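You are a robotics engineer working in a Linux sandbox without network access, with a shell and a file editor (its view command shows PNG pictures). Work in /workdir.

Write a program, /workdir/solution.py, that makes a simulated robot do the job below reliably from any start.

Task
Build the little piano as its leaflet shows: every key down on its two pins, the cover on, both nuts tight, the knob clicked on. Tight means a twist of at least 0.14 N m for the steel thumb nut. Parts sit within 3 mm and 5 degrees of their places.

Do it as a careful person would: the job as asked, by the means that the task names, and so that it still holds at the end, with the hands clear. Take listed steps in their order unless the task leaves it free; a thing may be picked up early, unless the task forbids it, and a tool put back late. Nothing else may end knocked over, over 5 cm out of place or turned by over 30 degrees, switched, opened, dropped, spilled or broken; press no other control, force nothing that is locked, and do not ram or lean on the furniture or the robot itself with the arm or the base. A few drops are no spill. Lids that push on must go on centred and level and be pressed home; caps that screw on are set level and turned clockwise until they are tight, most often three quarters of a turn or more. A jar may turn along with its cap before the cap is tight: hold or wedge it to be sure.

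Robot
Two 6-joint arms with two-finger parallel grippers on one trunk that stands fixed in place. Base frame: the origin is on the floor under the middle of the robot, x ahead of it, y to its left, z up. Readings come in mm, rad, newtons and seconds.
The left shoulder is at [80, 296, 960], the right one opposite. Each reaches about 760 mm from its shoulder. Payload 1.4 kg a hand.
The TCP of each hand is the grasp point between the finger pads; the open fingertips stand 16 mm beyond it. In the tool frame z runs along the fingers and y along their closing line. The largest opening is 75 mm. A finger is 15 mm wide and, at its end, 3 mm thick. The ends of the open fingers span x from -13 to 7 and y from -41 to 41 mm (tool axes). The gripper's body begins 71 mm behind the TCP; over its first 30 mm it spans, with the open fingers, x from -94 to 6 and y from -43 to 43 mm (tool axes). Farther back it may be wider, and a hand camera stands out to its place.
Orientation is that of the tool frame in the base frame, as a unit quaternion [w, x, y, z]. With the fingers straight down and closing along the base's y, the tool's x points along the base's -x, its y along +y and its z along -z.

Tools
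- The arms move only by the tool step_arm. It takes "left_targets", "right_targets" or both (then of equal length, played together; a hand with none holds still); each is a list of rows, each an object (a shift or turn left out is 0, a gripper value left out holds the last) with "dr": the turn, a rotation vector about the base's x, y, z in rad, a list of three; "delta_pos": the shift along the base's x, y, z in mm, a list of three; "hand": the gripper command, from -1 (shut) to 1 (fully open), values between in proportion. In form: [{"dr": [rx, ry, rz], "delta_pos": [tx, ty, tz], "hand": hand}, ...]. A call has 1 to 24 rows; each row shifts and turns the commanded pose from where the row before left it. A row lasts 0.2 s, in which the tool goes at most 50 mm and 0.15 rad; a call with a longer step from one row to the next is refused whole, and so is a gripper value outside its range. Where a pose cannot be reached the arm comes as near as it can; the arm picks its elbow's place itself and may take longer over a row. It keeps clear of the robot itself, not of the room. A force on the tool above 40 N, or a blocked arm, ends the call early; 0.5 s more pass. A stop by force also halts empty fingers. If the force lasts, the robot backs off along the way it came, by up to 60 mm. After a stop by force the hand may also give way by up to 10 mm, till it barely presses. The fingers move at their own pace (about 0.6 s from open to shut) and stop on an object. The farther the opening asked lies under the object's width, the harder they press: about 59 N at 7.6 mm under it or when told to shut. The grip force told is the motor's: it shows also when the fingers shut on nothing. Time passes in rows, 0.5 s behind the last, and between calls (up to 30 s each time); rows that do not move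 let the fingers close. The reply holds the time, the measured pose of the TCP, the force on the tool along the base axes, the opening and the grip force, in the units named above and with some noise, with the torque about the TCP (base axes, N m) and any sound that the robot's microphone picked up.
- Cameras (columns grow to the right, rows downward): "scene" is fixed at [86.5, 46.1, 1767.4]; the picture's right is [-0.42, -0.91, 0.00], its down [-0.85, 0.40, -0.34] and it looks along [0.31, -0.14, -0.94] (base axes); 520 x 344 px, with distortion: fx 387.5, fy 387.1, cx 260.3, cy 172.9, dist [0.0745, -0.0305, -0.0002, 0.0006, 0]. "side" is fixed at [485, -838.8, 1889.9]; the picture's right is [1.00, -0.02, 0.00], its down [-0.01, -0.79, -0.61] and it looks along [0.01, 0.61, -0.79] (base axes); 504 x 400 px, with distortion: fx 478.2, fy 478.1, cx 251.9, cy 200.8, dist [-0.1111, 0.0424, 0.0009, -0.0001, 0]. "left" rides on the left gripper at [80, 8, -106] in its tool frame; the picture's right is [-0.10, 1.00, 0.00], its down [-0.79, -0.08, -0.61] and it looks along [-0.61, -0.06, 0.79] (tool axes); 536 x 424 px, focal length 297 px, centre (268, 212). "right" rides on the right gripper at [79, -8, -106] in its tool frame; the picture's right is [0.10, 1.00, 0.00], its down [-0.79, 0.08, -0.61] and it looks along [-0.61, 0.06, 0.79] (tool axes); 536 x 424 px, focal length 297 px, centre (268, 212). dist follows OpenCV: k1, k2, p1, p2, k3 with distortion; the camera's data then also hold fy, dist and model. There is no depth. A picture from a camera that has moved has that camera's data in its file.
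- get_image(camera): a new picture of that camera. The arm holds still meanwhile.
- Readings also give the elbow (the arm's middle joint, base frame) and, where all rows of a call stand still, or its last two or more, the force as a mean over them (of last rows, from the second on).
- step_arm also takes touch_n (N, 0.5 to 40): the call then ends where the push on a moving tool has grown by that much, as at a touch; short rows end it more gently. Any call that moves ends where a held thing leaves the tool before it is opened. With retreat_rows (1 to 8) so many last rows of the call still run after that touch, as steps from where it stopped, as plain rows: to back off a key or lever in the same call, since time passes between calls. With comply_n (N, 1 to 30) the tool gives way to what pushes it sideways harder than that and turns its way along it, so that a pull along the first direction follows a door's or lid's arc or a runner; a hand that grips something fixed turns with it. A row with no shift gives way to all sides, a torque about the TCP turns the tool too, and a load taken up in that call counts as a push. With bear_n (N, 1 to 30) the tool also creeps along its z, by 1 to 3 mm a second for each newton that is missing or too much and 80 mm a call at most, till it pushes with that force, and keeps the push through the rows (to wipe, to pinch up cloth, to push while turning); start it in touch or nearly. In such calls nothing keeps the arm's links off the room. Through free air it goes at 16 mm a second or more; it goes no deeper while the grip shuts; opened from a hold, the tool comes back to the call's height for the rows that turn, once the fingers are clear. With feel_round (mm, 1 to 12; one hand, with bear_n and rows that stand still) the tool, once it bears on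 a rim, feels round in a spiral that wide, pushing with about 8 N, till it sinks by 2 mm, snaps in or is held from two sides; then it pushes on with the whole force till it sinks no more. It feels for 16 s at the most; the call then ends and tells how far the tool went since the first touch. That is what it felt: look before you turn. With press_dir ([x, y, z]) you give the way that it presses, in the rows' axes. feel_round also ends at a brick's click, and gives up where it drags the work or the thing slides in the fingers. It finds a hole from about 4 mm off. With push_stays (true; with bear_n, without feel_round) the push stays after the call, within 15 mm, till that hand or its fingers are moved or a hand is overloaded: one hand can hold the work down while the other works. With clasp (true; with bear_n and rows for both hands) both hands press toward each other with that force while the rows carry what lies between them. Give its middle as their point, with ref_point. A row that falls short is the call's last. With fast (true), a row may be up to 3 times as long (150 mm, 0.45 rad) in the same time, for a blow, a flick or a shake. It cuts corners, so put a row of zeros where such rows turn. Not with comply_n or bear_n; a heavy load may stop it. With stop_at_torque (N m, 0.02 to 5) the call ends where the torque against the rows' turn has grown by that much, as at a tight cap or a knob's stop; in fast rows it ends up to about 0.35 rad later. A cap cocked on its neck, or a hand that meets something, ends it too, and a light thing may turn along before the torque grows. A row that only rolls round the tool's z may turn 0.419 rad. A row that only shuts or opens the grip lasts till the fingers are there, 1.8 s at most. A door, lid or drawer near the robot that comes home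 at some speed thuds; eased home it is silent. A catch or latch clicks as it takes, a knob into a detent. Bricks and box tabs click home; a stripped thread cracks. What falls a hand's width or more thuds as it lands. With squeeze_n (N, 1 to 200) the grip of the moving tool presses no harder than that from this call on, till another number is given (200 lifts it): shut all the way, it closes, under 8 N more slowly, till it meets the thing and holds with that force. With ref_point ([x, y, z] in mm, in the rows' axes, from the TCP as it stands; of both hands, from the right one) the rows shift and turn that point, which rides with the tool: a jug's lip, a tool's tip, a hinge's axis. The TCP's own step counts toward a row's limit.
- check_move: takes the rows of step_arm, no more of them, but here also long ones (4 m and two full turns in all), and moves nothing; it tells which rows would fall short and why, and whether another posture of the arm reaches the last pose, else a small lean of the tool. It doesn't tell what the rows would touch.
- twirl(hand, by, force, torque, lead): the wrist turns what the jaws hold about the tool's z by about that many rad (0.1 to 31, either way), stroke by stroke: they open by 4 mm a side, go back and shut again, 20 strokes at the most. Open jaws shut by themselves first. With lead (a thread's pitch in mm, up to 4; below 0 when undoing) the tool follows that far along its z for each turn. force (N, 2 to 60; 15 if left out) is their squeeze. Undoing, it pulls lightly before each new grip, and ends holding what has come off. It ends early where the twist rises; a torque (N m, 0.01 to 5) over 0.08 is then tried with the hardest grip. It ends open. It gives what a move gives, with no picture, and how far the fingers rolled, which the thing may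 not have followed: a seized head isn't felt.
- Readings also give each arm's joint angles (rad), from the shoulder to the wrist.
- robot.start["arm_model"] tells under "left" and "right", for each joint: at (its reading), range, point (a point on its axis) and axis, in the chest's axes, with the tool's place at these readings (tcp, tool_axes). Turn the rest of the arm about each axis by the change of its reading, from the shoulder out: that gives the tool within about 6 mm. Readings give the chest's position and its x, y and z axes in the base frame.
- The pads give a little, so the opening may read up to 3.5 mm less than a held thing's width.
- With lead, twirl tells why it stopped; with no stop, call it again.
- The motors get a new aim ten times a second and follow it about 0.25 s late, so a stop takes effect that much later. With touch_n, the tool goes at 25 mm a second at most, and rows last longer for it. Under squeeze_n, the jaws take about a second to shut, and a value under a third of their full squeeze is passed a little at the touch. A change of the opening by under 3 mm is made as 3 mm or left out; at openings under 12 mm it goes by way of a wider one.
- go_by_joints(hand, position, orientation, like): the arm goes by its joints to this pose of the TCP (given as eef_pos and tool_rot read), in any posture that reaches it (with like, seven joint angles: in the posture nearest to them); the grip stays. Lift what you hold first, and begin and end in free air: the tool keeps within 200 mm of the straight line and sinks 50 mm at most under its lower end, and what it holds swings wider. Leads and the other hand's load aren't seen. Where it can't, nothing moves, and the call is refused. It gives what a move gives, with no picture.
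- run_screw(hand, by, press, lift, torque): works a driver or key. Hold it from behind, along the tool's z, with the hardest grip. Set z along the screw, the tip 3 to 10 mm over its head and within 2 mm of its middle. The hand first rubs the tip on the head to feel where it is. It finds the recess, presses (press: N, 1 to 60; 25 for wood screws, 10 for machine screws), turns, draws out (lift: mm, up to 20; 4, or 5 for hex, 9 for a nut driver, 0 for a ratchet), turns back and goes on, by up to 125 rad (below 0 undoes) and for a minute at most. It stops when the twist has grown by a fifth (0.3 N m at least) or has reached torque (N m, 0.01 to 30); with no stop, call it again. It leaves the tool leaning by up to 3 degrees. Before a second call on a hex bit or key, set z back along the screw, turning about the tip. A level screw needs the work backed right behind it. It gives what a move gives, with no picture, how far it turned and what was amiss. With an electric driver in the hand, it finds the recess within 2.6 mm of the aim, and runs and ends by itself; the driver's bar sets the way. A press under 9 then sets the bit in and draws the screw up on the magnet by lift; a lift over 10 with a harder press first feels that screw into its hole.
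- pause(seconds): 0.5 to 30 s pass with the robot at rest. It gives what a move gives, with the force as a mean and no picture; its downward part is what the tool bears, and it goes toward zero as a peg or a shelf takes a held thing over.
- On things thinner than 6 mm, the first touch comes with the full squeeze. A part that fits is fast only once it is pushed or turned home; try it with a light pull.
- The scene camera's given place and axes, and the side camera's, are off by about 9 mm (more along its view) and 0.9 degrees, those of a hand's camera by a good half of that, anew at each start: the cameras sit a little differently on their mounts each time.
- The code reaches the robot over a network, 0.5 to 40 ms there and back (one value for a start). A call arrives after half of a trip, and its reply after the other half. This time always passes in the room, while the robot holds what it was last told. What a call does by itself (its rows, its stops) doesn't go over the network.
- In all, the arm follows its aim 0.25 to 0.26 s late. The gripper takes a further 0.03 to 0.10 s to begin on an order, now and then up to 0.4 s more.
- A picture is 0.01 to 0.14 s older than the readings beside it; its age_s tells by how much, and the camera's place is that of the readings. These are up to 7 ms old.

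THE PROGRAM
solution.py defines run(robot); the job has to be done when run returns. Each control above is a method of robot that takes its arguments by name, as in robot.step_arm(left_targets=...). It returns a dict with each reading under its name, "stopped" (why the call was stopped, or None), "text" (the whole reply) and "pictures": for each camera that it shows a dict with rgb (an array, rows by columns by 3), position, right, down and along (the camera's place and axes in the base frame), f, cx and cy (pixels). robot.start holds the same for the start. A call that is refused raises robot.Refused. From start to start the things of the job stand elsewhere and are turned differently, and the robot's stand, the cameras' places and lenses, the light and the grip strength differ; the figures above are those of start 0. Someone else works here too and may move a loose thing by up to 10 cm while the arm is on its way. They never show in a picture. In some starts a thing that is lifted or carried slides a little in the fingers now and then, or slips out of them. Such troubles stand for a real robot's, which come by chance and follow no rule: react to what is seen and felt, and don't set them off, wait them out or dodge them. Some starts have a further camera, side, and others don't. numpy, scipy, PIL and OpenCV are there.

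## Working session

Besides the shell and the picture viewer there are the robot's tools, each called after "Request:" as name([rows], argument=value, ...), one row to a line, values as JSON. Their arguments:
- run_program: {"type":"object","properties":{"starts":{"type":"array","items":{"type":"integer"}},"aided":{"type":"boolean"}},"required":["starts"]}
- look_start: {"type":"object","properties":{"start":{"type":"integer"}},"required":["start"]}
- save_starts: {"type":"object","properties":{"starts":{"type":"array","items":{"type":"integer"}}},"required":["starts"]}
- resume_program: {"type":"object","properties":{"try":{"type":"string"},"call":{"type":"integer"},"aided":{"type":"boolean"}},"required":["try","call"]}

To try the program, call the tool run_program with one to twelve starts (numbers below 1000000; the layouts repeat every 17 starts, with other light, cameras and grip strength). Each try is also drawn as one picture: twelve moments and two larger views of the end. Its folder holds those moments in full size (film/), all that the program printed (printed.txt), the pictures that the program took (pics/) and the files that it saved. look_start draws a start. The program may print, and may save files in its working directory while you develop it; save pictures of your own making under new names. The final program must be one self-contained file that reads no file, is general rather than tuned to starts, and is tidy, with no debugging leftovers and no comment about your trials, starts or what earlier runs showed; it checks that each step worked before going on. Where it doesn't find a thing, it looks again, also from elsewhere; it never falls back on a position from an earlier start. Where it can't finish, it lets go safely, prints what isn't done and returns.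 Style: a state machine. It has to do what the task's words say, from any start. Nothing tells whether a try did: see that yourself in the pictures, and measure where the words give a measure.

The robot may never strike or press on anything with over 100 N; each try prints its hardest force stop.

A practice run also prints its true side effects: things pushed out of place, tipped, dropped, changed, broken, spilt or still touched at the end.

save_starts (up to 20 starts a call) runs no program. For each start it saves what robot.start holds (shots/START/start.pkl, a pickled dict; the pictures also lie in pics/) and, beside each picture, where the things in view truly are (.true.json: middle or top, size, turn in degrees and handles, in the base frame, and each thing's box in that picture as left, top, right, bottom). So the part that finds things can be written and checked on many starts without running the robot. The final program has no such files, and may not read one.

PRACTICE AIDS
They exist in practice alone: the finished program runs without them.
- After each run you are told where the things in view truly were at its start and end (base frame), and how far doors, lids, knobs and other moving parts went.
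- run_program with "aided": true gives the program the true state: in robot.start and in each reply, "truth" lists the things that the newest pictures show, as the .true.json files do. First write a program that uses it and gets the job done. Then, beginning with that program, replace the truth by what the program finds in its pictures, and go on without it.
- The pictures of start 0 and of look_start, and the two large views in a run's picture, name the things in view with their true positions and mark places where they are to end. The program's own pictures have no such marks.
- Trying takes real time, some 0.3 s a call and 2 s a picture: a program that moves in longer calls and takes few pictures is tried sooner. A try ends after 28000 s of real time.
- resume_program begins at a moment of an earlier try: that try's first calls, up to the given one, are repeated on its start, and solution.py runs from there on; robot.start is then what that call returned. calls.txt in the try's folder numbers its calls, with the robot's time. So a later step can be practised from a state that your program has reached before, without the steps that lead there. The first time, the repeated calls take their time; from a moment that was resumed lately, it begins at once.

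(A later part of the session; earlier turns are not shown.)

```bash
cd /workdir && cat src/f_world.py
```

```text
# --------------------------------------------------------------------------
# The bench: what is known of it, looking at it, and moving over it
# --------------------------------------------------------------------------
STOCK = {KEY_C: 2, KEY_D: 3, KEY_E: 2, KEY_TOP: 1, BLACK: 5, COVER: 1, NUT: 2, KNOB: 1}
CARRY_HEIGHT, TRAVEL_HEIGHT = TABLE + 58, TABLE + 100
PARK_HEADINGS = (0.45, 1.05, -0.1)
TRUNK = Shape("beam and shoulders", [(-120, -432, 790, 150, 432, 852),
                                     (-120, 234, 850, 98, 366, 1000), (-120, -366, 850, 98, -234, 1000)])
POSTS = Shape("room round pins, studs and shaft", [(-85, 80, 0, 85, 120, PIN_TOP), (-116, 13, 0, -92, 37, SHAFT_TOP)]
              + [(x - 12, y - 12, 0, x + 12, y + 12, STUD_TOP) for x, y in STUDS])


def box_distance(points, boxes):
    excess = np.maximum(boxes[:, 0] - points[..., None, :], points[..., None, :] - boxes[:, 1])
    return (np.linalg.norm(np.maximum(excess, 0), axis=-1) + np.minimum(excess.max(-1), 0)).min(-1)


def gaps_to(solids, centres, radii):
    """For each row of spheres, the least gap (up to 40 mm) to any of the solids."""
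    gaps = np.full(len(centres), 40.0)
    for shape, at in solids:
        low, high = shape.boxes[:, 0].min(0), shape.boxes[:, 1].max(0)
        local = carry(inv(at), centres)
        rows, columns = np.nonzero((np.abs(local - (low + high) / 2) - (high - low) / 2).max(-1) < radii + 40)
        np.minimum.at(gaps, rows, box_distance(local[rows, columns], shape.boxes) - radii[columns])
    return gaps


class Bench:
    def __init__(self, robot):
        self.robot, self.belief = robot, Belief()
        self.arms = [Arm(robot, self.belief, side) for side in ("left", "right")]
        self.case, self.leaflet, self.parts, self.hints, self.marks = None, None, [], [], []
        self.fixed_cameras = [name for name in ("scene", "side") if name in robot.start["pictures"]]
        self.scene, self.scene_error, self.as_pictured, self.searches = None, np.eye(4), None, 0
        self.shots, self.rng = [], np.random.default_rng(0)

    @property
    def things(self):
        return [self.case] + self.parts

    def solids(self, without=()):
        return [(t.shape, t.pose) for t in self.things if t and t not in without]

    def fixtures(self):
        return [] if self.leaflet is None else [(LEAFLET, self.scene_error @ self.leaflet)]

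    def clearance(self, arm, tools, width, solids=(), load=()):
        """For true tool poses: joint room, the gap to the fixtures and the gap to the solids."""
        q, room = arm.model.angles_for(tools)
        wide, near = np.full(len(tools), -1.0), np.full(len(tools), -1.0)
        within = room > 0
        load = np.c_[np.reshape(load, (-1, 3)), np.zeros(len(load))]
        as_read, radii = arm.spheres(q[within], np.vstack([tool_spheres(width), load]))
        centres = carry(tools[within] @ inv(arm.kinematics.forward(q[within])), as_read)
        heights = centres[..., 2] - radii - TABLE
        over_table = np.where((radii > 0) | (heights < 0.5), heights, 40).min(1)
        wide[within] = np.min([over_table, self.trunk_gap(arm, q[within], width),
                               gaps_to(self.fixtures() + [(TRUNK, pose((4, 0, 0)))], centres, radii)], 0)
        near[within] = gaps_to(solids, centres, radii)
        return room, wide, near

    @staticmethod
    def trunk_gap(arm, q, width):
        """How far a stack of readings stays from where the robot stops the arm before its trunk."""
        return gaps_to([(TRUNK, np.eye(4))], *arm.spheres(q, guard_spheres(width))) + 2

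    # ---- moving ----------------------------------------------------------
    def park(self, arm, outward=PARK_HEADINGS[0]):
        heading = outward if arm.side == "left" else -outward
        spot = arm.kinematics.base + turn(2, heading) @ (250, 0, 40)
        if np.linalg.norm(arm.tool[:3, 3] - spot) > 30:
            self.fly(arm, pose(spot, tool_turn(heading, 12 * DEG)))

    def travel(self, arm, goal, width=None):
        for other in self.arms:
            if other is not arm:
                self.park(other)
        self.fly(arm, goal, width)

    @staticmethod
    def lifted(arm, tool, height):
        """Joint angles over a pose, as near to the height as the arm reaches."""
        heights = np.linspace(0, max(height - tool[2, 3], 0), 6)
        q, room = arm.model.angles_for(np.array([over(tool, h) for h in heights]))
        return q[:max(1, np.argmin(np.r_[np.minimum.accumulate(room[1:]) > 0.02, False]) + 1)]

    def ways(self, arm, goal):
        """Ways to a goal as joint angles up, across and down, the plainest first; a load goes low if it can."""
        close = np.linalg.norm(pose_twist(inv(arm.tool) @ goal) * [1, 1, 1, 150, 150, 150]) < 25
        low = [(CARRY_HEIGHT, CARRY_HEIGHT), (CARRY_HEIGHT, TRAVEL_HEIGHT)] if arm.held else []
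        for heights in [(0, 0)] if close else low + [(TRAVEL_HEIGHT, TRAVEL_HEIGHT)]:
            up, down = self.lifted(arm, arm.tool, heights[0]), self.lifted(arm, goal, heights[1])
            yield up, self.route(arm, [up[-1], down[-1]]), down
        drawn_in = [self.drawn_in(arm, q) for q in (up[-1], down[-1])]
        for via in (drawn_in[:1], drawn_in[1:], drawn_in):
            yield up, self.route(arm, [up[-1]] + via + [down[-1]]), down

    def risk(self, arm, angles):
        """Adds up along a way how closely it passes other things."""
        tools, solids = arm.model.tool(Stance(angles, 0.0)), self.solids([arm.held])
        solids += [(POSTS, self.case.pose)] if self.case else []
        _, wide, near = self.clearance(arm, tools, arm.width, solids, arm.load())
        wanting = np.maximum(20 - wide, 0) ** 2 * (1 + 4 * (wide < 2))
        wanting += np.maximum(16 - near, 0) ** 2 * (1 + 4 * (near < 4))
        return wanting[1:] @ np.linalg.norm(np.diff(carry(tools, [(0, 0, 0), (80, 0, 0)]), axis=0), axis=2).max(1) / 100

    def fly(self, arm, goal, width=None):
        """Goes up, over to the goal by the clearest of a few routes, and down to it."""
        best = np.inf, None
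        for k, way in enumerate(self.ways(arm, goal)):
            if best[0] < 8 * k:
                break
            best = min(best, (self.risk(arm, way[1]) + 8 * k, way), key=lambda option: option[0])
        up, across, down = best[1]
        if not arm.play(list(up[2::2]) + list(across) + list(down[::-1][1:]), width, rest=2):
            arm.sway(np.array([(20, 0, 0), (25, 0, 15)]) * (arm.tool[0, 3] < 330, 0, 1))
            raise Trouble(f"the {arm.side} arm was stopped on its way")
        if arm.model.tool(Stance(down[-1], 0.0))[2, 3] > goal[2, 3] + 12:
            arm.aim = arm.aim + 0.6 * (arm.stance.q - arm.aim)

    @staticmethod
    def drawn_in(arm, q):
        home = arm.kinematics.inverse(pose(arm.kinematics.base + (340, 0, -20), tool_turn(0)))
        return np.r_[np.clip(q[0], -1.0, 1.0), home[1:5], q[5]]

    @staticmethod
    def route(arm, stops):
        """Eased joint angles through the stops that never sag under the lower end and keep a load level."""
        path = [stops[0]]
        for a, b in zip(stops, stops[1:]):
            ends = arm.model.tool(Stance(np.array([a, b]), 0.0))
            count = math.ceil(max(np.linalg.norm(ends[0, :3, 3] - ends[1, :3, 3]) / 26, np.abs(b - a).max() / 0.09, 1))
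            shares = np.linspace(0, 1, count + 1)[1:, None]
            shares = shares ** 2 * (3 - 2 * shares)
            q = a + shares * (b - a)
            tools = arm.model.tool(Stance(q, 0.0))
            tools[:, 2, 3] = np.maximum(tools[:, 2, 3], ends[:, 2, 3].min())
            upward = unit(ends[0, 2, :3] + shares * (ends[1] - ends[0])[2, :3])
            slants = np.cross(np.einsum("nij,nj->ni", tools[:, :3, :3], upward), UP)
            for share in (1, 0.5, 0) if arm.held else (0,):
                levelled = [rot_exp(share * slant) for slant in slants] @ tools[:, :3, :3]
                raised, room = arm.model.angles_for(pose(tools[:, :3, 3], levelled))
                if room.min() > 0:
                    break
            path += list(np.where(room[:, None] > 0, raised, q))

    # ---- looking ---------------------------------------------------------
    def photograph(self, arm, fingers=True):
        view = View(self.robot.get_image(camera=arm.side)["pictures"][arm.side])
        view.mask_gripper(arm.model.mount(), arm.width, 2 if fingers else 8, fingers)
        arm.model.begin_picture(arm.stance)
        if self.shots is not None:
            self.shots.append((arm.model, arm.stance, []))
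        return view

    def hiding(self, camera, without=()):
        return [(shape, inv(camera) @ at) for shape, at in self.solids(without) + self.fixtures()]

    def note(self, arm, thing, fit):
        self.belief.absorb(*sighting_equation(arm.model, arm.stance, thing, fit))
        if self.shots is not None:
            self.shots[-1][2].append((thing, fit))

    def sight(self, arm, view, thing, least_share, shift=0.7, angle=0.7 * DEG):
        """Fits a thing near where it is believed to be; None if it is hardly in view."""
        expected, rows = sighting_rows(arm.model, arm.stance, thing)
        others = self.hiding(arm.camera, [thing])
        if np.linalg.norm(carry(expected, thing.shape.middle)) > (650 if thing is self.case else 420):
            return None
        samples, share = view.visible(thing.shape, expected, others)
        if len(samples) < 16 or share < least_share:
            return None
        spread = 1.5 * rows @ self.belief.cov @ rows.T + flat_spread(thing.shape, shift, angle)
        return view.fit(thing.shape, expected, spread, others)

    def look(self, arm, view=None, wanted=None):
        """Takes a picture and updates all that lies in it; returns it and who was confirmed."""
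        view, seen, eye = view or self.photograph(arm), [], arm.camera[:3, 3]
        lying = sorted((t for t in self.parts if t.loose), key=lambda t: np.linalg.norm(t.middle - eye))
        for thing in [self.case] + self.marks + lying:
            placed = thing.carrier or thing
            share, enough = {wanted: (0.2, 0.48), self.case: (0, 0.55)}.get(thing, (0.45 * thing.loose, 0.62))
            fit = self.sight(arm, view, thing, share)
            if fit and trust(fit) < max(enough, 0.55) + 0.06 and fit.seen > 0.12 and not thing.carrier:
                wider = self.sight(arm, view, thing, share, 4, 4 * DEG)
                fit = wider if wider and trust(wider) > trust(fit) + 0.1 else fit
            if fit and trust(fit) > enough:
                if thing.shape in WHITES and thing.loose and not thing.askew and thing.sightings < 3 and fit.seen > 0.8:
                    fit = self.identify(arm, view, thing, fit)
                surprise = self.belief.surprise(*sighting_equation(arm.model, arm.stance, thing, fit))
                if surprise > 30 and placed not in seen:
                    gap = pose_twist(inv(thing.pose) @ arm.camera @ fit.pose)
                    placed.doubt(np.linalg.norm(gap[:2]), abs(gap[5]))
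                self.note(arm, thing, fit)
                placed.sightings, placed.misses = placed.sightings + 1, 0
                seen += {thing, placed}
            elif fit and (fit.seen > 0.7 or thing is self.case and trust(fit) < 0.3):
                thing.misses += 1
        return view, seen

    def unsettle(self):
        """Forgets where within their play the seated parts stand."""
        for mark in self.marks:
            mark.sit(self.case, mark.seat)

    def identify(self, arm, view, key, fit):
        """Tries the other kinds of white key, also end for end, and keeps what fits best."""
        half_turn = pose(2 * key.shape.middle, turn(2, math.pi))
        others, best = self.hiding(arm.camera, [key]), (merit(fit) + 0.03, key.shape, fit)
        for shape, at in itertools.product(WHITES, (fit.pose, fit.pose @ half_turn)):
            rival = view.fit(shape, at, flat_spread(shape, 1, 0.5 * DEG) + spread_of(0.3, 0.002), others)
            if rival and merit(rival) > best[0]:
                best = merit(rival), shape, rival
        if best[2] is not fit:
            key.shape, key.sightings = best[1], 0
            key.lay(arm.camera @ best[2].pose, 10, 10 * DEG)
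        return best[2]

    def discover(self, arm, view, fallen_at=None):
        """Adds the unknown parts that lie in the picture, flat or else askew near where one fell."""
        self.parts = [t for t in self.parts if not t.loose or t.misses < 2]
        motion = arm.model.camera_motion(arm.stance)
        spread = motion @ self.belief.cov @ motion.T
        for shapes, tries in ((WHITES, 28), ((BLACK,), 10), ((COVER,), 4), ((NUT,), 6), ((KNOB,), 4)):
            if set(shapes) & set(self.missing()):
                for shape, fit in view.candidates(shapes, arm.camera, spread, self.hiding(arm.camera), tries):
                    self.admit(arm, shape, fit)
        known, others = [t.shape for t in self.parts], self.hiding(arm.camera)
        for shape in STOCK if fallen_at is not None else ():
            if known.count(shape) < STOCK[shape]:
                for _, fit in view.without(others).candidates([shape], arm.camera, spread, others, 24, fallen_at):
                    if self.may_rest(shape, arm.camera @ fit.pose) and self.admit(arm, shape, fit, True):
                        break

    def may_rest(self, shape, at):
        """Whether a part that is not flat on the table could lie at a pose, on other things."""
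        feet = carry(at, shape.outline())[:, 2] - TABLE
        under = [carry(at, (*point[:2], 4)) for _, point in shape.tints]
        clash = any(covers(s, place, p, 0) for s, place in self.solids() for p in under)
        borne = outline_gaps(shape, at[None], self.solids())[0] < 3
        clear = outline_gaps(shape, at[None], self.fixtures())[0] > 0
        return borne and clear and not clash and -5 < feet.min() < 45 and feet.max() > 5 and tilt_of(at) < 0.55

    def admit(self, arm, shape, fit, askew=False):
        """Takes a good fit in a free place for a part, and a fair one for a hint."""
        at = arm.camera @ fit.pose
        points = carry(at, [shape.core] + [(x, y, shape.height / 2) for _, (x, y, _) in shape.tints])
        taken = any(covers(s, place, p, 0) for s, place in self.solids() + self.fixtures() for p in points)
        if taken or fit.seen < 0.3 or trust(fit) < 0.6 or not self.on_patch(points[0], 40):
            return False
        near = np.linalg.norm(points[0] - arm.camera[:3, 3]) < 400
        if trust(fit) > 0.68 and fit.seen > 0.8 and fit.holes > (0.45 if askew else 0.25) and near:
            self.parts.append(Thing(self.belief, shape, at))
            if askew:
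                self.parts[-1].topple(at)
            self.note(arm, self.parts[-1], fit)
            return True
        if trust(fit) > 0.66 or shape is COVER:
            self.hints.append((shape, at))
        return False

    def missing(self):
        known = [t.shape for t in self.parts if t.sightings or not t.loose]
        return [shape for shape, count in STOCK.items() if known.count(shape) < count]

    def find_case(self):
        """Finds the case with a fixed camera, the arms standing aside in one way after another."""
        for _ in PARK_HEADINGS:
            for arm in self.arms:
                self.park(arm, PARK_HEADINGS[self.searches % len(PARK_HEADINGS)])
            self.searches += 1
            if any(self.spot_case(name) for name in self.fixed_cameras):
                return
        raise Trouble("the case and its leaflet are not in sight")

    def spot_case(self, name):
        """Looks for the case, and the first time also for the leaflet, in a picture of a fixed camera."""
        picture = self.robot.get_image(camera=name)["pictures"][name]
        view, camera = View(picture), camera_pose(picture)
        seated = [t for t in self.parts if t.carrier]
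        case = view.locate(CASE, camera, table_spots((450, 0), 550, 6), [(t.shape, t.seat) for t in seated])
        if case is not None and self.leaflet is None:
            self.leaflet = view.locate(LEAFLET, camera, table_spots(case[:2, 3], 420, 8), (), case[:3, 3])
            self.scene = view.tint("wood"), Lens(picture), camera
        if case is None or self.leaflet is None:
            return False
        self.case, self.as_pictured = Thing(self.belief, CASE, self.scene_error @ case, (15, 15, 0.03)), case
        for thing in seated:
            thing.carrier = self.case
        return True

    def before_leaflet(self, points):
        """How far points lie to the right of the leaflet's middle, and how far before its foot."""
        local = carry(inv(self.scene_error @ self.leaflet), points)
        return local[..., 0], -local[..., 1]

    def on_patch(self, points, margin=0.0):
        """Which points lie on this kit's patch of the table."""
        aside, before = self.before_leaflet(points)
        return np.maximum(np.abs(aside) - 520, np.abs(before - 220) - 320).clip(140 - points[..., 0]) < margin

    def on_table(self, points):
        """Which points the fixed camera does not show as the wood of the floor or of other furniture."""
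        wood, lens, camera = self.scene
        local = carry(inv(self.scene_error @ camera), points)
        return ~(wood[lens.pixels(lens.project(local))] & lens.shows(local))

    def viewpoints(self, arm, around, heights, count=4000):
        """Clear, reachable poses at random around a point."""
        spots = np.c_[around[:2] + self.rng.uniform(-300, 300, (count, 2)), TABLE + self.rng.uniform(*heights, count)]
        heading = np.arctan2(*(spots - arm.kinematics.base)[:, 1::-1].T)
        yaw, pitch, roll = self.rng.uniform((-1.7, -0.6, -0.4), (1.7, 0.7, 0.4), (count, 3)).T
        tools = pose(spots, tool_turn(heading + yaw, pitch, roll))
        aside, before = self.before_leaflet(spots)
        clear = (before > np.where(np.abs(aside) < 480, 30, 160)) & (np.abs(heading) < 1.35)
        tools = tools[(arm.model.angles_for(tools)[1] > 0.15) & clear][:700]
        return tools[self.clearance(arm, tools, OPEN)[1] > 39]

    @staticmethod
    def in_view(arm, tools, points, width):
        """For each tool pose, how finely (px per mm) the camera shows each point; 0 if not."""
        lens, cameras = copy.copy(arm.lens), tools @ arm.model.mount()
        lens.mask_gripper(arm.model.mount(), width, 12)
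        local = (points - cameras[:, None, :3, 3]) @ cameras[:, :3, :3]
        distance = np.linalg.norm(local, axis=-1)
        steepness = (cameras[:, None, 2, 3] - points[:, 2]) / distance
        return lens.shows(local) * steepness * lens.focal / distance

    def views_of_case(self, arm, heights, width, finest=1.5):
        """Poses from which the arm's camera shows the case, and how well."""
        marks = carry(self.case.pose, [(x, y, 15) for x in np.linspace(-122, 108, 5) for y in (-6, 35, 80, 128)])
        tools = self.viewpoints(arm, self.case.middle, heights)
        return tools, np.minimum(self.in_view(arm, tools, marks, width), finest).mean(1)

    def check_case(self):
        """Looks at the case from the best pose of either arm."""
        options = [(detail / (2 if arm.held else 1), arm, tool) for arm in self.arms
                   for tool, detail in zip(*self.views_of_case(arm, (110, 200), arm.width))]
        if not options:
            raise Lost(self.case)
        _, arm, tool = max(options, key=lambda option: option[0])
        self.travel(arm, tool)
        if self.case not in self.look(arm)[1]:
            raise Lost(self.case)

    def calibrate(self, arm):
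        """Learns the arm's true build from views of the case and of its own fingers."""
        model, belief, good = arm.model, self.belief, 0
        for _ in range(14):
            width = OPEN if good < 4 else SHUT
            heights, finest = ((140, 220), 0.9) if good < 2 else ((100, 200), 1.5)
            tools, detail = self.views_of_case(arm, heights, width, finest)
            if len(tools) == 0 or detail.max() < 0.15:
                break
            order = np.argsort(-detail)[:8 if good < 2 else 70]
            tools = tools[order[detail[order] > 0.5 * detail.max()]]
            self.travel(arm, max(tools, key=lambda t: self.news(arm, t)), width)
            view = self.photograph(arm, fingers=False)
            to_tool = adjoint(model.mount())
            spread = belief.cov[np.ix_(model.mounting, model.mounting)] + spread_of(1, 0.005)
            fit = view.fit(finger_shape(arm.width), inv(model.mount()), to_tool @ spread @ to_tool.T)
            if width == OPEN and fit and fit.support > 0.6:
                self.note(arm, None, fit)
            view.mask_gripper(model.mount(), arm.width)
            good += self.case in self.look(arm, view)[1]
            replay(belief, self.shots)
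            if good == 7:
                break
            if self.case.misses >= 2:
                self.find_case()
        return good >= 4

    def news(self, arm, tool):
        """How uncertain the camera's place is at a pose, and so how much a picture there tells."""
        _, rows = sighting_rows(arm.model, Stance(arm.model.angles_for(tool)[0], np.zeros(6)), self.case)
        return np.linalg.slogdet(rows @ self.belief.cov @ rows.T + spread_of(0.3, 0.003))[1]

    def survey(self, lost_at=None, views=30):
        """Looks over the table, first around the case or where a part was lost, till no part is missing."""
        self.parts = [t for t in self.parts if t.sightings or not t.askew]
        centre, reach = (self.case.middle, 330) if lost_at is None else (lost_at, 120)
        cells = table_spots(self.case.middle[:2], 700, 35)
        cells = np.c_[cells, np.full(len(cells), TABLE)]
        cells = cells[self.on_patch(cells)]
        if lost_at is None:
            cells = cells[[not covers(CASE, self.case.pose, cell + UP, 0) for cell in cells]]
        weight = np.exp(-(np.linalg.norm(cells - centre, axis=1) / reach) ** 2) + 0.02
        weight *= np.where(self.on_table(cells), 1, 0.05)
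        patches = cells[:, None] + [(0, 0, 0), (25, 25, 0), (25, -25, 0), (-25, 25, 0), (-25, -25, 0)]
        arm, hinted = None, [np.zeros(3)]
        for _ in range(views):
            missing = self.missing()
            if not missing:
                break
            hints = [(t.shape, t.pose) for t in self.parts if t.loose and not t.sightings] + self.hints
            for shape, at in hints:
                points = carry(at, np.vstack([shape.middle, shape.outline(12)]))
                if np.linalg.norm(hinted - points[0], axis=1).min() > 25:
                    hinted.append(points[0])
                    patches = np.concatenate([patches, points[None]])
                    weight = np.r_[weight, 12 if shape in missing else 2]
            self.hints, options = [], []
            for one in self.arms:
                around = patches[self.rng.choice(len(weight), p=weight ** 2 / (weight ** 2).sum()), 0]
                tools = self.viewpoints(one, around, (80, 210))
                detail = self.in_view(one, tools, patches.reshape(-1, 3), SHUT).reshape(len(tools), len(patches), 5)
                gains = np.clip(2.5 * (detail.mean(2) - 0.5), 0, 1) * (detail > 0).all(2)
                bonus = 1.3 if one is arm else 1
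                options += [(bonus * gain @ weight, one, tool, gain) for tool, gain in zip(tools, gains)]
            if options:
                _, arm, tool, gain = max(options, key=lambda option: option[0])
                self.travel(arm, tool, SHUT)
                self.discover(arm, self.look(arm)[0], lost_at)
                weight *= 1 - 0.85 * gain
        return not self.missing()
```

```bash
cd /workdir && cat src/g_plan.py
```

```text
# --------------------------------------------------------------------------
# The leaflet's steps, the ways to hold each part, and which of them will do
# --------------------------------------------------------------------------
# A part meets its pins, stud or shaft `catch` mm over its seat and is let go `drop` mm over it.
Step = namedtuple("Step", "shape seat catch drop")
STEPS = (
    [Step(shape, pose((x, PIN_ROW, BOARD)), PIN_TOP - BOARD, 9.0)
     for shape, x in zip((KEY_C, KEY_D, KEY_E, KEY_C, KEY_D, KEY_D, KEY_E, KEY_TOP), WHITE_X)]
    + [Step(BLACK, pose((x, PIN_ROW, BOARD)), PIN_TOP - BOARD, 8.0) for x in BLACK_X]
    + [Step(COVER, pose((0, STUDS[0][1], TOWER - 11)), STUD_TOP - TOWER, 5.0)]
    + [Step(NUT, pose((*stud, TOWER + 3)), STUD_TOP - TOWER - 3, 7.5) for stud in STUDS]
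    + [Step(KNOB, pose((*SHAFT, CHEEK + 1)), SHAFT_TOP - CHEEK - 1, 0.7)])

# A grip is the tool's pose in the thing's frame as the fingers shut, and once they have turned
# the thing square. Only an exact one serves to seat a part.
GRIP = np.dtype([("pose", float, (4, 4)), ("square", float, (4, 4)),
                 ("width", float), ("cost", float), ("exact", bool)])
PITCHES = {-15: 0.6, 0: 0.2, 12: 0.0, 24: 0.1, 35: 0.5, 45: 1.5}
ROUND_PITCHES = {-42: 2.5, -30: 1.5, -15: 0.6, 0: 0.0, 15: 0.2, 30: 0.5, 45: 1.5}
ALONG_X, ALONG_Y = (0, 180), (90, -90)
PLAY_TO_PICK, PLAY_TO_SEAT = 14.0, 7.0
# An elbow that is straighter than this (rad) is too unsteady to seat a part.
LEAST_BEND = 0.37
SPINS = np.array([0, 40, -40, 20, -20, 60, -60, 80, -80]) * DEG
ELBOW_ROOM = Shape("elbow room", [(-130, -130, 0, 130, 130, 1)])


def grips_at(place, width, headings, cost=0.0, pitches=PITCHES, exact=40, roll=0):
    """Grips with the fingertips at a place; up to the pitch `exact` they serve to seat the part."""
    grips = []
    for heading, (pitch, dislike), side in itertools.product(headings, pitches.items(), {roll, -roll}):
        rotation = tool_turn(heading * DEG, pitch * DEG)
        lowest = (FINGER[2:4] * (1, 0, 1) @ rotation[2]).min()
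        pad = rotation @ (0, 0, 9) * (1, 1, 0)
        square = pose(place - pad - lowest * UP, rotation)
        centre = place + 3 * UP
        rolled = pose(centre, tool_turn(heading * DEG, pitch * DEG, side * DEG) @ rotation.T) @ shifted(square, -centre)
        grips.append((rolled, square, width, cost + dislike, abs(pitch) <= exact and not roll))
    return np.array(grips, GRIP)


def white_grips(shape):
    left, right = shape.boxes[1, :, 0]
    return [grips_at(((left + right) / 2, -42, 5), right - left, ALONG_Y),
            grips_at((0, -84, 5), 20, ALONG_Y, 0.7),
            grips_at(((left + right) / 2, 11, 4), right - left, ALONG_Y, 1.2, exact=-1),
            grips_at((0, -92, 4), 20, [90], 1.2, {48: 2.0}),
            grips_at(((left + right) / 2, 12, 4), right - left, [-90], 1.2, {48: 2.0}),
            grips_at(((left + right) / 2, -42, 6.5), right - left, ALONG_Y, 2.0, roll=14)]


def white_hooks(shape):
    left, right = shape.boxes[1, :, 0]
    middle = (left + right) / 2
    return [(0, -100, 0, -1), (middle, 20, 0, 1), (0, -88, 0, 0), (middle, 4, 0, 0), (10, -88, 1, 0), (-10, -88, -1, 0),
            (right, -40, 1, 0), (left, -40, -1, 0), (right, 8, 1, 0), (left, 8, -1, 0)]


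def round_hooks(radius):
    return [(*(radius * out), *out) for out in turn(2, np.arange(0, 360, 12) * DEG)[:, :2, 0]]


GRIPS = {shape: np.concatenate(grips) for shape, grips in {
    **{shape: white_grips(shape) for shape in WHITES},
    BLACK: [grips_at((0, -38, 6), 10.2, ALONG_Y), grips_at((0, -54, 6), 10.2, ALONG_Y, 0.5),
            grips_at((0, 10, 4), 10.2, ALONG_Y, 0.8, exact=-1),
            grips_at((0, -40, 7), 10.2, ALONG_Y, 1.5, roll=15), grips_at((0, -40, 10), 10.2, ALONG_Y, 2.5, roll=28),
            grips_at((0, -42.8, 13.5), 38.6, ALONG_X, 1.5, ROUND_PITCHES, exact=-1)],
    COVER: [grips_at((x, 0, 6), 50, ALONG_X, abs(x) / 80, exact=40 if abs(x) < 70 else -1)
            for x in (-95, -62, -21, 10, 62, 95)],
    NUT: [grips_at((0, 0, 4), 20.6, [0], pitches=ROUND_PITCHES, exact=0)],
    KNOB: [grips_at((0, 0, 4), 22, [0], pitches=ROUND_PITCHES, exact=15)],
    CASE: [grips_at((x, y, z), width, ALONG_Y, cost)
           for x, width in ((-103.6, 36.8), (96.6, 22.8)) for y, z, cost in ((100, 30, 0), (6, 15, 0))]
    + [grips_at((x, 103, 28.5), 50, ALONG_X, 0.3) for x in (-110, 96)]
    + [grips_at((x, 125.35, 28), 5.3, ALONG_X, 0.5) for x in (-60, 60)]
    + [grips_at((*stud, 44), 20.6, ALONG_Y, 3.0) for stud in STUDS],
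}.items()}

# Where shut fingertips slide a part: x, y and the outward normal of its edge; with none they rub on its top.
HOOKS = {**{shape: white_hooks(shape) for shape in WHITES},
         BLACK: [(0, -63, 0, -1), (0, 20, 0, 1), (0, 4, 0, 0), (5.1, 10, 1, 0), (-5.1, 10, -1, 0)],
         COVER: [(x, 25 * side, 0, side) for x in (-97, -50, 0, 50, 97) for side in (1, -1)]
         + [(107 * side, y, side, 0) for y in (-19, 0, 19) for side in (1, -1)]
         + [(x, 0, 0, 0) for x in (-96, -76, 0, 76, 96)],
         NUT: round_hooks(10.5), KNOB: round_hooks(11)}
# How the fingers stand there: whereto they tilt, counted from the arm's heading, by how much, and their spin.
TOUCH_TURNS = np.array([(swing, tilt, spin)
                        for tilts, swings in (((-50, -35, -20), (0, 30, -30, 60, -60)), ((0,), (0,)),
                                              ((20, 35, 44, 51, 57), (0, 12, -12, 24, -24, 40, -40)))
                        for tilt in tilts for swing in swings
                        for spin in (0, 45, -45, 70, -70, 90, -90)]) * DEG

# A way to hold a thing: an arm, the tool's pose in the thing's frame, and the number of the grip.
Hold = namedtuple("Hold", "arm pose number")
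# A way to slide a thing: a hold at a point of it, the shift, the thing's likely path and the parts in that path.
Pull = namedtuple("Pull", "hold point shift path blockers rubs")


class Planner:
    def __init__(self, bench):
        self.bench, self.arms, self.hooked = bench, bench.arms, []
        self.corners, self.area = [], None

    def widen_area(self):
        """Takes the table to be free and sound wherever the kit has been seen to lie, and in between."""
        self.corners += [carry(t.pose, t.shape.outline(5))[:, :2] for t in self.bench.things if t.sightings]
        self.area = ConvexHull(np.vstack(self.corners)).equations

    @staticmethod
    def tools(arm, shape, at, phase="pose", spins=SPINS):
        """Tool poses by pose, grip and, for a round thing, by how it is taken to be turned."""
        at = np.reshape(at, (-1, 1, 4, 4))
        if not shape.turns:
            heading = np.arctan2(*(at[:, 0, :2, 3] - arm.kinematics.base[:2]).T[::-1])
            at = pose(at[..., :3, 3], turn(2, heading[:, None] + spins))
        return at[:, None] @ GRIPS[shape][phase][:, None]

    @staticmethod
    def strain(arm, tools, least=0.05):
        """A cost for poses, and those over them, that leave the joints little room."""
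        room = np.minimum(*(arm.model.angles_for(at)[1] for at in (tools, over(tools, 40))))
        return np.where(room > least, 0.12 / np.maximum(room, least), np.inf)

    def costs(self, arm, shape, at, solids, play, phase="pose", spins=SPINS):
        """The cost of each grip on a thing among solids, and the tool pose for it."""
        tools, grips = self.tools(arm, shape, at, phase, spins)[0], GRIPS[shape]
        costs = self.strain(arm, tools)
        for width in np.unique(grips["width"]):
            which = np.isfinite(costs) & (grips["width"] == width)[:, None]
            if which.any():
                opening, above = min(width + play, OPEN), arm.model.angles_for(over(tools[which], 20))[0]
                _, wide, near = self.bench.clearance(arm, tools[which], opening, solids)
                wide = np.minimum(wide, self.bench.trunk_gap(arm, above, opening))
                closeness = 1 / np.maximum(near, 1) + 6 / np.maximum(wide, 6)
                costs[which] += np.where((wide > 6) & (near > 0.7), closeness, np.inf)
        costs += 0.01 * np.arange(costs.shape[1])
        return costs.min(1) + grips["cost"], tools[np.arange(len(tools)), costs.argmin(1)]

    def pick_costs(self, arm, thing, at=None, phase="pose"):
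        solids = self.bench.solids([] if thing is self.bench.case else [thing])
        costs, tools = self.costs(arm, thing.shape, thing.pose if at is None else at, solids, PLAY_TO_PICK, phase)
        for hold in thing.failed_holds if at is None else ():
            if hold.arm is arm and hold.number is not None:
                fingers = GRIPS[thing.shape]["pose"][:, :3, 2]
                costs += 2.5 * (fingers @ fingers[hold.number] > 0.99)
        return costs, tools

    def seat_costs(self, arm, step, case=None):
        case = self.bench.case.pose if case is None else case
        before = STEPS[:[s is step for s in STEPS].index(True)]
        solids = [(CASE, case)] + [(s.shape, case @ s.seat) for s in before]
        costs, tools = self.costs(arm, step.shape, case @ shifted(step.seat, step.drop * UP), solids, PLAY_TO_SEAT,
                                  spins=SPINS[:3] if step.shape is NUT else SPINS)
        bend = arm.model.angles_for(over(tools, 40))[0][:, 2] - arm.kinematics.straight
        return np.where(GRIPS[step.shape]["exact"] & (bend > LEAST_BEND), costs, np.inf), tools

    def can_seat(self, step, case=None):
        return any(np.isfinite(self.seat_costs(arm, step, case)[0]).any() for arm in self.arms)

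    def direct(self, step, things):
        """The cheapest thing and hold that go straight to the seat, or None."""
        best = np.inf, None
        for arm in self.arms:
            seating = self.seat_costs(arm, step)[0]
            for thing in things if np.isfinite(seating).any() else ():
                costs, tools = self.pick_costs(arm, thing)
                k = np.argmin(costs + 2 * seating)
                if costs[k] + 2 * seating[k] < best[0]:
                    hold = Hold(arm, inv(thing.pose) @ tools[k], k)
                    best = costs[k] + 2 * seating[k], (thing, hold)
        return best[1]

    def inside(self, shape, poses, margin=0.0):
        """Which poses keep the shape on the patch of table where the kit lay."""
        return (carry(poses, shape.outline())[..., :2] @ self.area[:, :2].T + self.area[:, 2] < margin).all((1, 2))

    def in_the_way(self, thing, paths, margin):
        """For each path of the thing: which loose parts it would touch, and whether it is open at all."""
        others = [t for t in self.bench.parts if t.loose and t is not thing]
        walls = self.bench.fixtures() + [(t.shape, t.pose) for t in [self.bench.case] if t is not thing]
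        touched = []
        for solid in [(t.shape, t.pose) for t in others] + walls:
            gaps = outline_gaps(thing.shape, paths, [solid])
            touched.append(gaps[:, 1:].min(1) < np.minimum(margin, gaps[:, 0] - 0.5))
        touched = np.array(touched).T
        return [list(itertools.compress(others, row)) for row in touched], ~touched[:, len(others):].any(1)

    def free_spots(self, thing, keep_off=()):
        """Poses on the table that are clear of all else, and what it costs to take the thing to each."""
        shape, rng = thing.shape, self.bench.rng
        middles = np.c_[rng.uniform((150, -650), (650, 650), (6000, 2)), np.full(6000, TABLE)]
        spots = pose(middles, turn(2, rng.uniform(-math.pi, math.pi, 6000))) @ pose(-shape.middle)
        spots = spots[self.inside(shape, spots)]
        lying = [(t.shape, t.pose) for t in self.bench.things if t.loose and t is not thing]
        gaps = outline_gaps(shape, spots, lying + self.bench.fixtures() + list(keep_off))
        spots, gaps = spots[gaps > 12][:500], np.minimum(gaps[gaps > 12][:500], 40)
        return spots, 25 / gaps + np.linalg.norm(spots[:, :3, 3] - thing.pose[:3, 3], axis=1) / 400

    def resting_spot(self, arm):
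        """A free spot where the arm can lay down what it holds, or None."""
        thing = arm.held
        spots, costs = self.free_spots(thing)
        tools = spots @ inv(thing.grip)
        opening = min(arm.width + PLAY_TO_PICK, OPEN)
        _, wide, near = self.bench.clearance(arm, tools, opening, self.bench.solids([thing]))
        costs = np.where((wide > 6) & (near > 3), costs + self.strain(arm, tools), np.inf)
        return spots[costs.argmin()] if np.isfinite(costs).any() else None

    def ferry(self, thing, step=None, keep_off=()):
        """A hold and a free spot to which it takes the thing, from where it best goes on to its seat."""
        shape, picks = thing.shape, [self.pick_costs(arm, thing) for arm in self.arms]
        if not any(np.isfinite(costs).any() for costs, _ in picks):
            return None
        spots, total = self.free_spots(thing, keep_off)
        strains = [self.strain(arm, self.tools(arm, shape, spots, "square"), 0.12).min(2) for arm in self.arms]
        there = np.hstack([strain + costs for strain, (costs, _) in zip(strains, picks)]).min(1)
        wanted = [2 * self.seat_costs(arm, step)[0] if step else GRIPS[shape]["cost"] for arm in self.arms]
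        onward = np.minimum(np.hstack([s + w for s, w in zip(strains, wanted)]).min(1), 20)
        total += there + onward - np.isfinite(np.hstack(strains)).mean(1)
        for i in np.argsort(total)[:min(40, np.isfinite(total).sum())]:
            layings = [self.pick_costs(arm, thing, spots[i], "square") for arm in self.arms]
            if onward[i] < 20 and min((costs + w).min() for (costs, _), w in zip(layings, wanted)) > onward[i] + 1.5:
                continue
            both = np.array([pick[0] + laying[0] for pick, laying in zip(picks, layings)])
            side, k = np.unravel_index(both.argmin(), both.shape)
            if np.isfinite(both[side, k]):
                hold = Hold(self.arms[side], inv(thing.pose) @ picks[side][1][k], k)
                return hold, layings[side][1][k] @ inv(squared(shape, hold))
        return None

    def touch(self, arm, thing, hook):
        """The best hold of the shut fingertips at a hook: its cost, the hold, the point and the normal."""
        point = carry(thing.pose, (*hook[:2], 10 if thing.shape is COVER or not any(hook[2:]) else 5))
        normal, heading = thing.pose[:3, :2] @ hook[2:], math.atan2(*(point - arm.kinematics.base)[1::-1])
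        swings, tilts, spins = TOUCH_TURNS.T
        rotations = turn(2, heading + swings) @ turn(1, -tilts) @ turn(2, spins - swings * (tilts < 0)) @ FINGERS_DOWN
        tools, slopes = fingertips_at(point, rotations, normal), overhang(rotations, normal)
        edge = np.cross(UP, normal)
        tools = shifted(tools, (6 * (slopes < 1) * (rotations[..., 2] @ edge))[:, None] * edge)
        costs = self.strain(arm, tools, 0.01)
        usable = np.isfinite(costs) & (slopes < (np.inf if thing.shape.turns else 0.6))
        _, wide, near = self.bench.clearance(arm, tools[usable], SHUT, self.bench.solids([thing]))
        usable[usable] = (wide > 4) & (near > 2)
        costs = np.minimum(costs, 1.5) + 0.5 * tilts ** 2 + 0.1 * np.abs(spins) + 0.3 * np.abs(swings) + slopes
        costs[~usable] = np.inf
        return costs.min(), Hold(arm, inv(thing.pose) @ tools[costs.argmin()], None), point, normal

    def neighbours(self, thing):
        """The loose parts close beside a thing, the nearest first."""
        gaps = {t: outline_gaps(thing.shape, thing.pose[None], [(t.shape, t.pose)])[0]
                for t in self.bench.parts if t.loose and t is not thing}
        return sorted((t for t in gaps if gaps[t] < 60), key=gaps.get)

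    def remoteness(self, shape, poses):
        """How far a thing's middle and its nearest corner lie from the arms, and how deep by the trunk."""
        points = carry(poses, np.vstack([shape.middle, shape.outline()]))[..., :2]
        far = np.array([np.linalg.norm(points - arm.kinematics.base[:2], axis=-1) for arm in self.arms])
        far = ((far[..., 0] + far[..., 1:].min(-1)) / 2).min(0)
        return np.maximum(far - 480, 0) + 2 * np.maximum(240 - points[:, 0, 0], 0)

    def fetch(self, thing):
        """The best pull for a part that no grip reaches, or None."""
        best = np.inf, None
        for arm, hook in itertools.product(self.arms, HOOKS[thing.shape]):
            cost, hold, point, normal = self.touch(arm, thing, hook)
            if np.isinf(cost):
                continue
            if normal.any():
                ways = turn(2, np.array([0, 20, -20]) * DEG * thing.shape.turns) @ -normal
            else:
                ways = turn(2, np.arange(0, 360, 20) * DEG)[:, :, 0]
            pulls = np.concatenate([45 * ways, 80 * ways])
            paths, shifts = trails(thing, point, pulls), slides(thing, np.c_[pulls, 0 * pulls[:, 0]], 7)
            blockers, is_open = self.in_the_way(thing, np.concatenate([paths, shifts], 1), 8)
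            tools = (shifts[:, 2::2] @ hold.pose).reshape(-1, 4, 4)
            _, wide, near = self.bench.clearance(arm, tools, SHUT, self.bench.solids([thing]))
            is_open &= ((wide > 2) & (near > 4)).reshape(len(pulls), -1).all(1)
            onward = np.min([(self.strain(a, self.tools(a, thing.shape, paths[:, -1])).min(2)
                              + GRIPS[thing.shape]["cost"]).min(1) for a in self.arms], 0)
            gain = self.remoteness(thing.shape, thing.pose[None]) - self.remoteness(thing.shape, paths[:, -1])
            costs = cost + np.minimum(onward, 5) - gain / 15 + 6 * (gain < 5) + [1.5 * len(b) for b in blockers]
            costs += 4 * (not normal.any()) + 2 * sum(np.linalg.norm(point - p) < 8 for p in self.hooked)
            costs[~(is_open & self.inside(thing.shape, paths[:, -1], 25))] = np.inf
            i = costs.argmin()
            if costs[i] < best[0]:
                best = costs[i], Pull(hold, point, pulls[i], paths[i], blockers[i], not normal.any())
        return best[1]

    def straightening(self, key):
        """A hold beside the front of a seated white key and the push that sets it straight, or None."""
        cost, hold, _, normal = min((self.touch(arm, key, (10, -88, 1, 0)) for arm in self.arms), key=lambda t: t[0])
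        return (hold, -(8 + 88 * key.lean) * normal) if np.isfinite(cost) else None

    def case_move(self, needed, later):
        """A short path for the case to where the needed steps and most later ones can be done, and its blockers."""
        case, shifts = self.bench.case, np.arange(-180, 181, 20)
        moves = np.array(list(itertools.product(shifts, shifts, [0], np.arange(-45, 46, 15) * DEG)))
        moves = moves[self.inside(CASE, slides(case, moves, 2)[:, 1], 15)]
        ends = slides(case, moves, 2)[:, 1]
        strain = np.array([self.seat_strain(step, ends) for step in needed + later])
        moves, strain = (a[np.isfinite(strain[:len(needed)]).all(0)] for a in (moves, strain.T))
        cost = np.linalg.norm(moves * (1, 1, 0, 130), axis=1) / 60 + 4 * np.minimum(strain, 1.5).max(1)
        cost += 4 * np.isinf(strain).sum(1)
        order = np.argsort(cost)[:250]
        paths = slides(case, moves[order], 7)
        blockers, is_open = self.in_the_way(case, paths, 15)
        cost = cost[order] + [1.5 * len(things) for things in blockers]
        for i in np.argsort(cost):
            if is_open[i] and all(self.can_seat(step, paths[i, -1]) for step in needed):
                return paths[i], blockers[i]
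        return None

    def seat_strain(self, step, cases):
        """The least strain of seating a part, reach alone considered, for many poses of the case."""
        handy = GRIPS[step.shape]["exact"] & (GRIPS[step.shape]["cost"] < 1)
        tools = [self.tools(arm, step.shape, cases @ step.seat, spins=SPINS[:3])[:, handy] for arm in self.arms]
        return np.min([self.strain(arm, at, 0.12).min((1, 2)) for arm, at in zip(self.arms, tools)], 0)

    def case_hold(self, path):
        """The hold that takes the case farthest along a path, and the pose that it gets to."""
        case, best = self.bench.case, (np.inf, None)
        heading = unit(carry(path[-1], CASE.middle) - case.middle)
        for arm in self.arms:
            costs, tools = self.pick_costs(arm, case)
            for k in np.nonzero(np.isfinite(costs))[0]:
                hold = Hold(arm, inv(case.pose) @ tools[k], k)
                along = path @ hold.pose
                free = np.isfinite(self.strain(arm, along)) & (self.bench.clearance(arm, along, OPEN)[1] > 0)
                last = np.argmin(np.r_[free, False]) - 1
                lever = tools[k, :3, 3] - case.middle
                cost = costs[k] - last + abs(np.cross(lever, heading)[2]) / 80 - lever @ heading / 200
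                if last > 0 and cost < best[0]:
                    best = cost, (hold, path[last])
        return best[1]


def squared(shape, hold):
    """The tool's pose in the frame of a held thing, once the fingers have turned it square."""
    grip = GRIPS[shape][hold.number]
    return hold.pose @ inv(grip["pose"]) @ grip["square"]


def slides(thing, moves, count):
    """Paths on which a thing shifts, and turns about its middle, by each move (x, y, 0, yaw)."""
    moves = moves[:, None] * np.linspace(0, 1, count)[:, None]
    return pose(thing.middle + moves[..., :3], turn(2, moves[..., 3])) @ shifted(thing.pose, -thing.middle)


def trails(thing, point, pulls, count=7):
    """Paths on which a thing slides and swings as a point of it is led along each of the pulls."""
    lever, swing, paths = (point - thing.middle) * (1, 1, 0), np.zeros(len(pulls)), []
    inertia = (np.ptp(thing.shape.outline(), axis=0) ** 2).sum() / 12 + lever @ lever
    for share in np.linspace(0, 1, count):
        paths.append(pose(point + share * pulls, turn(2, swing)) @ shifted(thing.pose, -point))
        swing = swing + np.cross(turn(2, swing) @ lever, pulls)[:, 2] / inertia / (count - 1)
    return np.stack(paths, 1)


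def outline_gaps(shape, poses, solids):
    """The least gap between the outline of a shape, at many poses, and those of the solids."""
    def gaps(points, t, outline):
        return box_distance(carry(t, points)[..., :2], outline[None, ::2, :2]).min(-1)

    return np.min([np.minimum(gaps(shape.rim(15), inv(at) @ poses, solid.outline()),
                              gaps(solid.outline(), inv(poses) @ at, shape.outline())) for solid, at in solids], 0)
```

```bash
cd /workdir && cat src/i_machine.py
```

```text
# --------------------------------------------------------------------------
# The state machine
# --------------------------------------------------------------------------
class State(enum.Enum):
    ORIENT = "learn where the case and the arms are"
    SURVEY = "find the parts"
    CHOOSE = "choose the next move"
    MOVE_CASE = "slide the case within reach"
    FERRY = "carry a part to a handier spot"
    FETCH = "draw a part within reach"
    STRAIGHTEN = "push a white key out of the last one's room"
    MOUNT = "pick up the next part"
    SET_DOWN = "let a key or the cover down on its seat"
    SETTLE = "press it down and feel that it is home"
    LIFT_OFF = "take a part that stuck off again"
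    TIGHTEN = "screw a nut tight"
    PRESS = "press the knob home"
    PUT_BACK = "lay a held part down again"
    FIND_CASE = "find the case again"
    FINISH = "let go, clear the hands and tell what is not done"
    END = "end"


class Assembly:
    def __init__(self, robot):
        self.bench = Bench(robot)
        self.hands, self.planner = Hands(self.bench), Planner(self.bench)
        self.count = self.moves = self.troubles = 0
        self.plan = self.focus = self.failure = None
        self.stuck_at = 0.0

    @property
    def step(self):
        return STEPS[self.count]

    def run(self, state=State.ORIENT):
        while state is not State.END:
            try:
                state = getattr(self, state.name.lower())()
            except (Trouble, self.bench.robot.Refused) as trouble:
                state = self.recover(state, trouble)

    def orient(self):
        bench = self.bench
        bench.find_case()
        for arm in sorted(bench.arms, key=lambda a: np.linalg.norm(a.kinematics.base - bench.case.middle)):
            if not bench.calibrate(arm):
                raise Trouble(f"the {arm.side} hand's camera does not show the case")
            bench.scene_error = bench.case.pose @ inv(bench.as_pictured)
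        bench.shots = None
        return State.SURVEY

    def survey(self):
        self.bench.survey(self.focus)
        self.planner.widen_area()
        return State.CHOOSE

    def choose(self):
        if self.count == len(STEPS):
            return State.FINISH
        planner, step = self.planner, self.step
        self.moves += 1
        if self.moves > 30:
            raise Trouble(f"no move brings the {step.shape.name} to its seat")
        if fallen := [t for t in self.bench.parts if t.askew and t.sightings]:
            return self.choose_relocation(fallen[:1], step if fallen[0].shape is step.shape else None)
        if not planner.can_seat(step):
            return self.choose_case_move([step])
        if step.shape is COVER and self.moves < 8:
            for later in STEPS[self.count + 1:]:
                with contextlib.suppress(Trouble):
                    if not planner.can_seat(later):
                        return self.choose_case_move([step, later])
        if step.shape is KEY_TOP and (key := self.bench.marks[-1]).lean > 1.1 * DEG and self.moves < 12:
            if plan := planner.straightening(key):
                self.plan = key, *plan
                return State.STRAIGHTEN
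        things = [t for t in self.bench.parts if t.loose and t.shape is step.shape and t.sightings]
        if not things:
            raise Trouble(f"no {step.shape.name} was found")
        if plan := planner.direct(step, things):
            self.plan = plan
            return State.MOUNT
        return self.choose_relocation(things, step)

    def choose_case_move(self, needed):
        move = self.planner.case_move(needed, STEPS[self.count + 1:])
        if move is None:
            raise Trouble(f"the seat of the {self.step.shape.name} is out of reach")
        path, blockers = move
        if blockers:
            return self.choose_relocation(blockers, None, [(CASE, at) for at in path])
        self.plan = self.planner.case_hold(path)
        if self.plan is None:
            raise Trouble("the case is out of reach")
        return State.MOVE_CASE

    def choose_relocation(self, things, step, keep_off=(), depth=2):
        """Carries one of the things elsewhere, or hooks it, or first clears away what hinders that."""
        for thing in things:
            if plan := self.planner.ferry(thing, step, keep_off):
                self.plan = thing, *plan
                return State.FERRY
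        for thing in things if depth else ():
            pull = self.planner.fetch(thing)
            if (pull is None or pull.rubs) and (neighbours := self.planner.neighbours(thing)):
                with contextlib.suppress(Trouble):
                    return self.choose_relocation(neighbours, None, [(ELBOW_ROOM, pose(thing.middle))], 0)
            if pull and pull.blockers:
                return self.choose_relocation(pull.blockers, None, [(thing.shape, at) for at in pull.path], depth - 1)
            if pull:
                self.plan = thing, pull.hold, pull.shift, pull.path
                self.planner.hooked.append(pull.point)
                return State.FETCH
        raise Trouble(f"the {things[0].shape.name} is out of reach")

    def move_case(self):
        self.hands.slide_case(*self.plan)
        return State.CHOOSE

    def ferry(self):
        thing, hold, spot = self.plan
        self.hands.pick(thing, hold)
        self.hands.lay(hold.arm, spot)
        return State.CHOOSE

    def fetch(self):
        thing, hold, pull, path = self.plan
        self.hands.push(thing, hold, pull)
        self.forget(thing)
        self.focus = carry(path[len(path) // 2], thing.shape.middle)
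        self.bench.hints += [(thing.shape, at) for at in path[::3]]
        return State.SURVEY

    def straighten(self):
        self.hands.push(*self.plan)
        self.bench.unsettle()
        self.bench.look(self.plan[1].arm)
        return State.CHOOSE

    def mount(self):
        thing, hold = self.plan
        self.hands.pick(thing, hold)
        if not thing.shape.turns:
            costs, tools = self.planner.seat_costs(hold.arm, self.step)
            hold.arm.seat_yaw = yaw_of(inv(self.bench.case.pose) @ tools[costs.argmin()] @ inv(hold.pose))
        return {NUT: State.TIGHTEN, KNOB: State.PRESS}.get(thing.shape, State.SET_DOWN)

    def put_on_case(self, thing):
        thing.holder.held = None
        thing.sit(self.bench.case, self.step.seat)

    def forget(self, thing):
        """Strikes out a part, so that the next survey looks for it, first where it last was."""
        self.focus = thing.middle * (1, 1, 0) + TABLE * UP
        self.bench.parts.remove(thing)
        if thing.holder:
            thing.holder.held = None

    def step_done(self):
        self.count, self.moves, self.troubles, self.plan = self.count + 1, 0, 0, None
        return State.CHOOSE

    def set_down(self):
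        thing, hold = self.plan
        self.hands.thread(hold.arm, self.step)
        self.put_on_case(thing)
        self.hands.let_go(hold.arm)
        return State.SETTLE

    def settle(self):
        (thing, hold), bench = self.plan, self.bench
        height = self.hands.press_down(thing, hold)
        if height < -4:
            raise Dropped(thing)
        bench.unsettle()
        view, _ = bench.look(hold.arm)
        if thing.shape is COVER:
            height = max(height, (self.hands.measure(hold.arm, view, thing) or 0) - 2)
        if height >= 2:
            self.stuck_at = height
            return State.LIFT_OFF
        if thing.shape is not BLACK:
            bench.marks.append(thing)
            bench.look(hold.arm, view)
        return self.step_done()

    def lift_off(self):
        thing, hold = self.plan
        arm, at = hold.arm, shifted(thing.pose, max(self.stuck_at, self.step.drop) * UP)
        arm.move(shifted(at @ hold.pose, 20 * UP), 5, width=arm.held_width + PLAY_TO_SEAT + 3, rest=2)
        arm.take(thing, self.hands.shut_on(thing, hold, at))
        arm.rise(25, 4)
        raise Trouble(f"the {thing.shape.name} stuck {self.stuck_at:.0f} mm over its seat")

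    def tighten(self):
        nut, hold = self.plan
        if hold.arm.held:
            self.hands.thread(hold.arm, self.step)
            self.put_on_case(nut)
        tight = self.hands.screw(hold.arm, nut)
        hold.arm.rise(28)
        off = self.hands.measure(hold.arm, self.bench.look(hold.arm)[0], nut)
        if not tight or (off or 0) > 4.5:
            raise Trouble("the nut does not get tight on the cover")
        return self.step_done()

    def press(self):
        knob, hold = self.plan
        self.hands.thread(hold.arm, self.step)
        if not self.hands.snap_on(hold.arm):
            hold.arm.rise(25, 4)
            raise Trouble("the knob does not click on")
        self.put_on_case(knob)
        self.hands.let_go(hold.arm, PLAY_TO_PICK)
        return self.step_done()

    def put_back(self):
        for arm in self.bench.arms:
            if arm.held:
                spot = self.planner.resting_spot(arm)
                if spot is None:
                    raise Trouble(f"there is no room to lay the {arm.held.shape.name} down")
                self.hands.lay(arm, spot)
        return State.FINISH if self.failure else State.CHOOSE

    def find_case(self):
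        self.bench.find_case()
        self.bench.check_case()
        return State.PUT_BACK

    def finish(self):
        for arm in sorted(self.bench.arms, key=lambda a: not a.held):
            with contextlib.suppress(Trouble):
                if arm.held:
                    arm.glide(shifted(arm.tool, (TABLE + 12 - arm.tool[2, 3]) * UP), 4, touch_n=6)
            with contextlib.suppress(Trouble):
                if arm.held:
                    self.hands.let_go(arm, PLAY_TO_PICK)
                self.bench.park(arm)
        if self.count < len(STEPS):
            print(f"Stopped because {self.failure}. Not done:", ", ".join(s.shape.name for s in STEPS[self.count:]))
        return State.END

    def recover(self, state, trouble):
        """Chooses the state that mends a trouble, or gives up after too many in one step."""
        bench, thing = self.bench, getattr(trouble, "thing", None)
        holding = any(arm.held for arm in bench.arms)
        self.troubles += 1
        if self.troubles > 14:
            return State.FINISH
        if self.troubles > (2 if state is State.ORIENT else 10) or state is State.TIGHTEN and not holding:
            self.failure = self.failure or trouble
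        if state in (State.ORIENT, State.SURVEY) and not self.failure:
            return state
        if state in (State.MOUNT, State.FERRY, State.SET_DOWN, State.TIGHTEN, State.PRESS):
            self.plan[0].failed_holds.append(self.plan[1])
        if thing and (thing is bench.case or state is State.STRAIGHTEN) and not self.failure:
            return State.FIND_CASE
        if thing in bench.parts:
            self.forget(thing)
        if any(arm.held for arm in bench.arms):
            return State.PUT_BACK
        if self.failure:
            return State.FINISH
        if state in (State.SETTLE, State.LIFT_OFF) and not thing:
            return State.SETTLE
        return State.SURVEY if thing or state is State.CHOOSE else State.CHOOSE


def run(robot):
    Assembly(robot).run()
```

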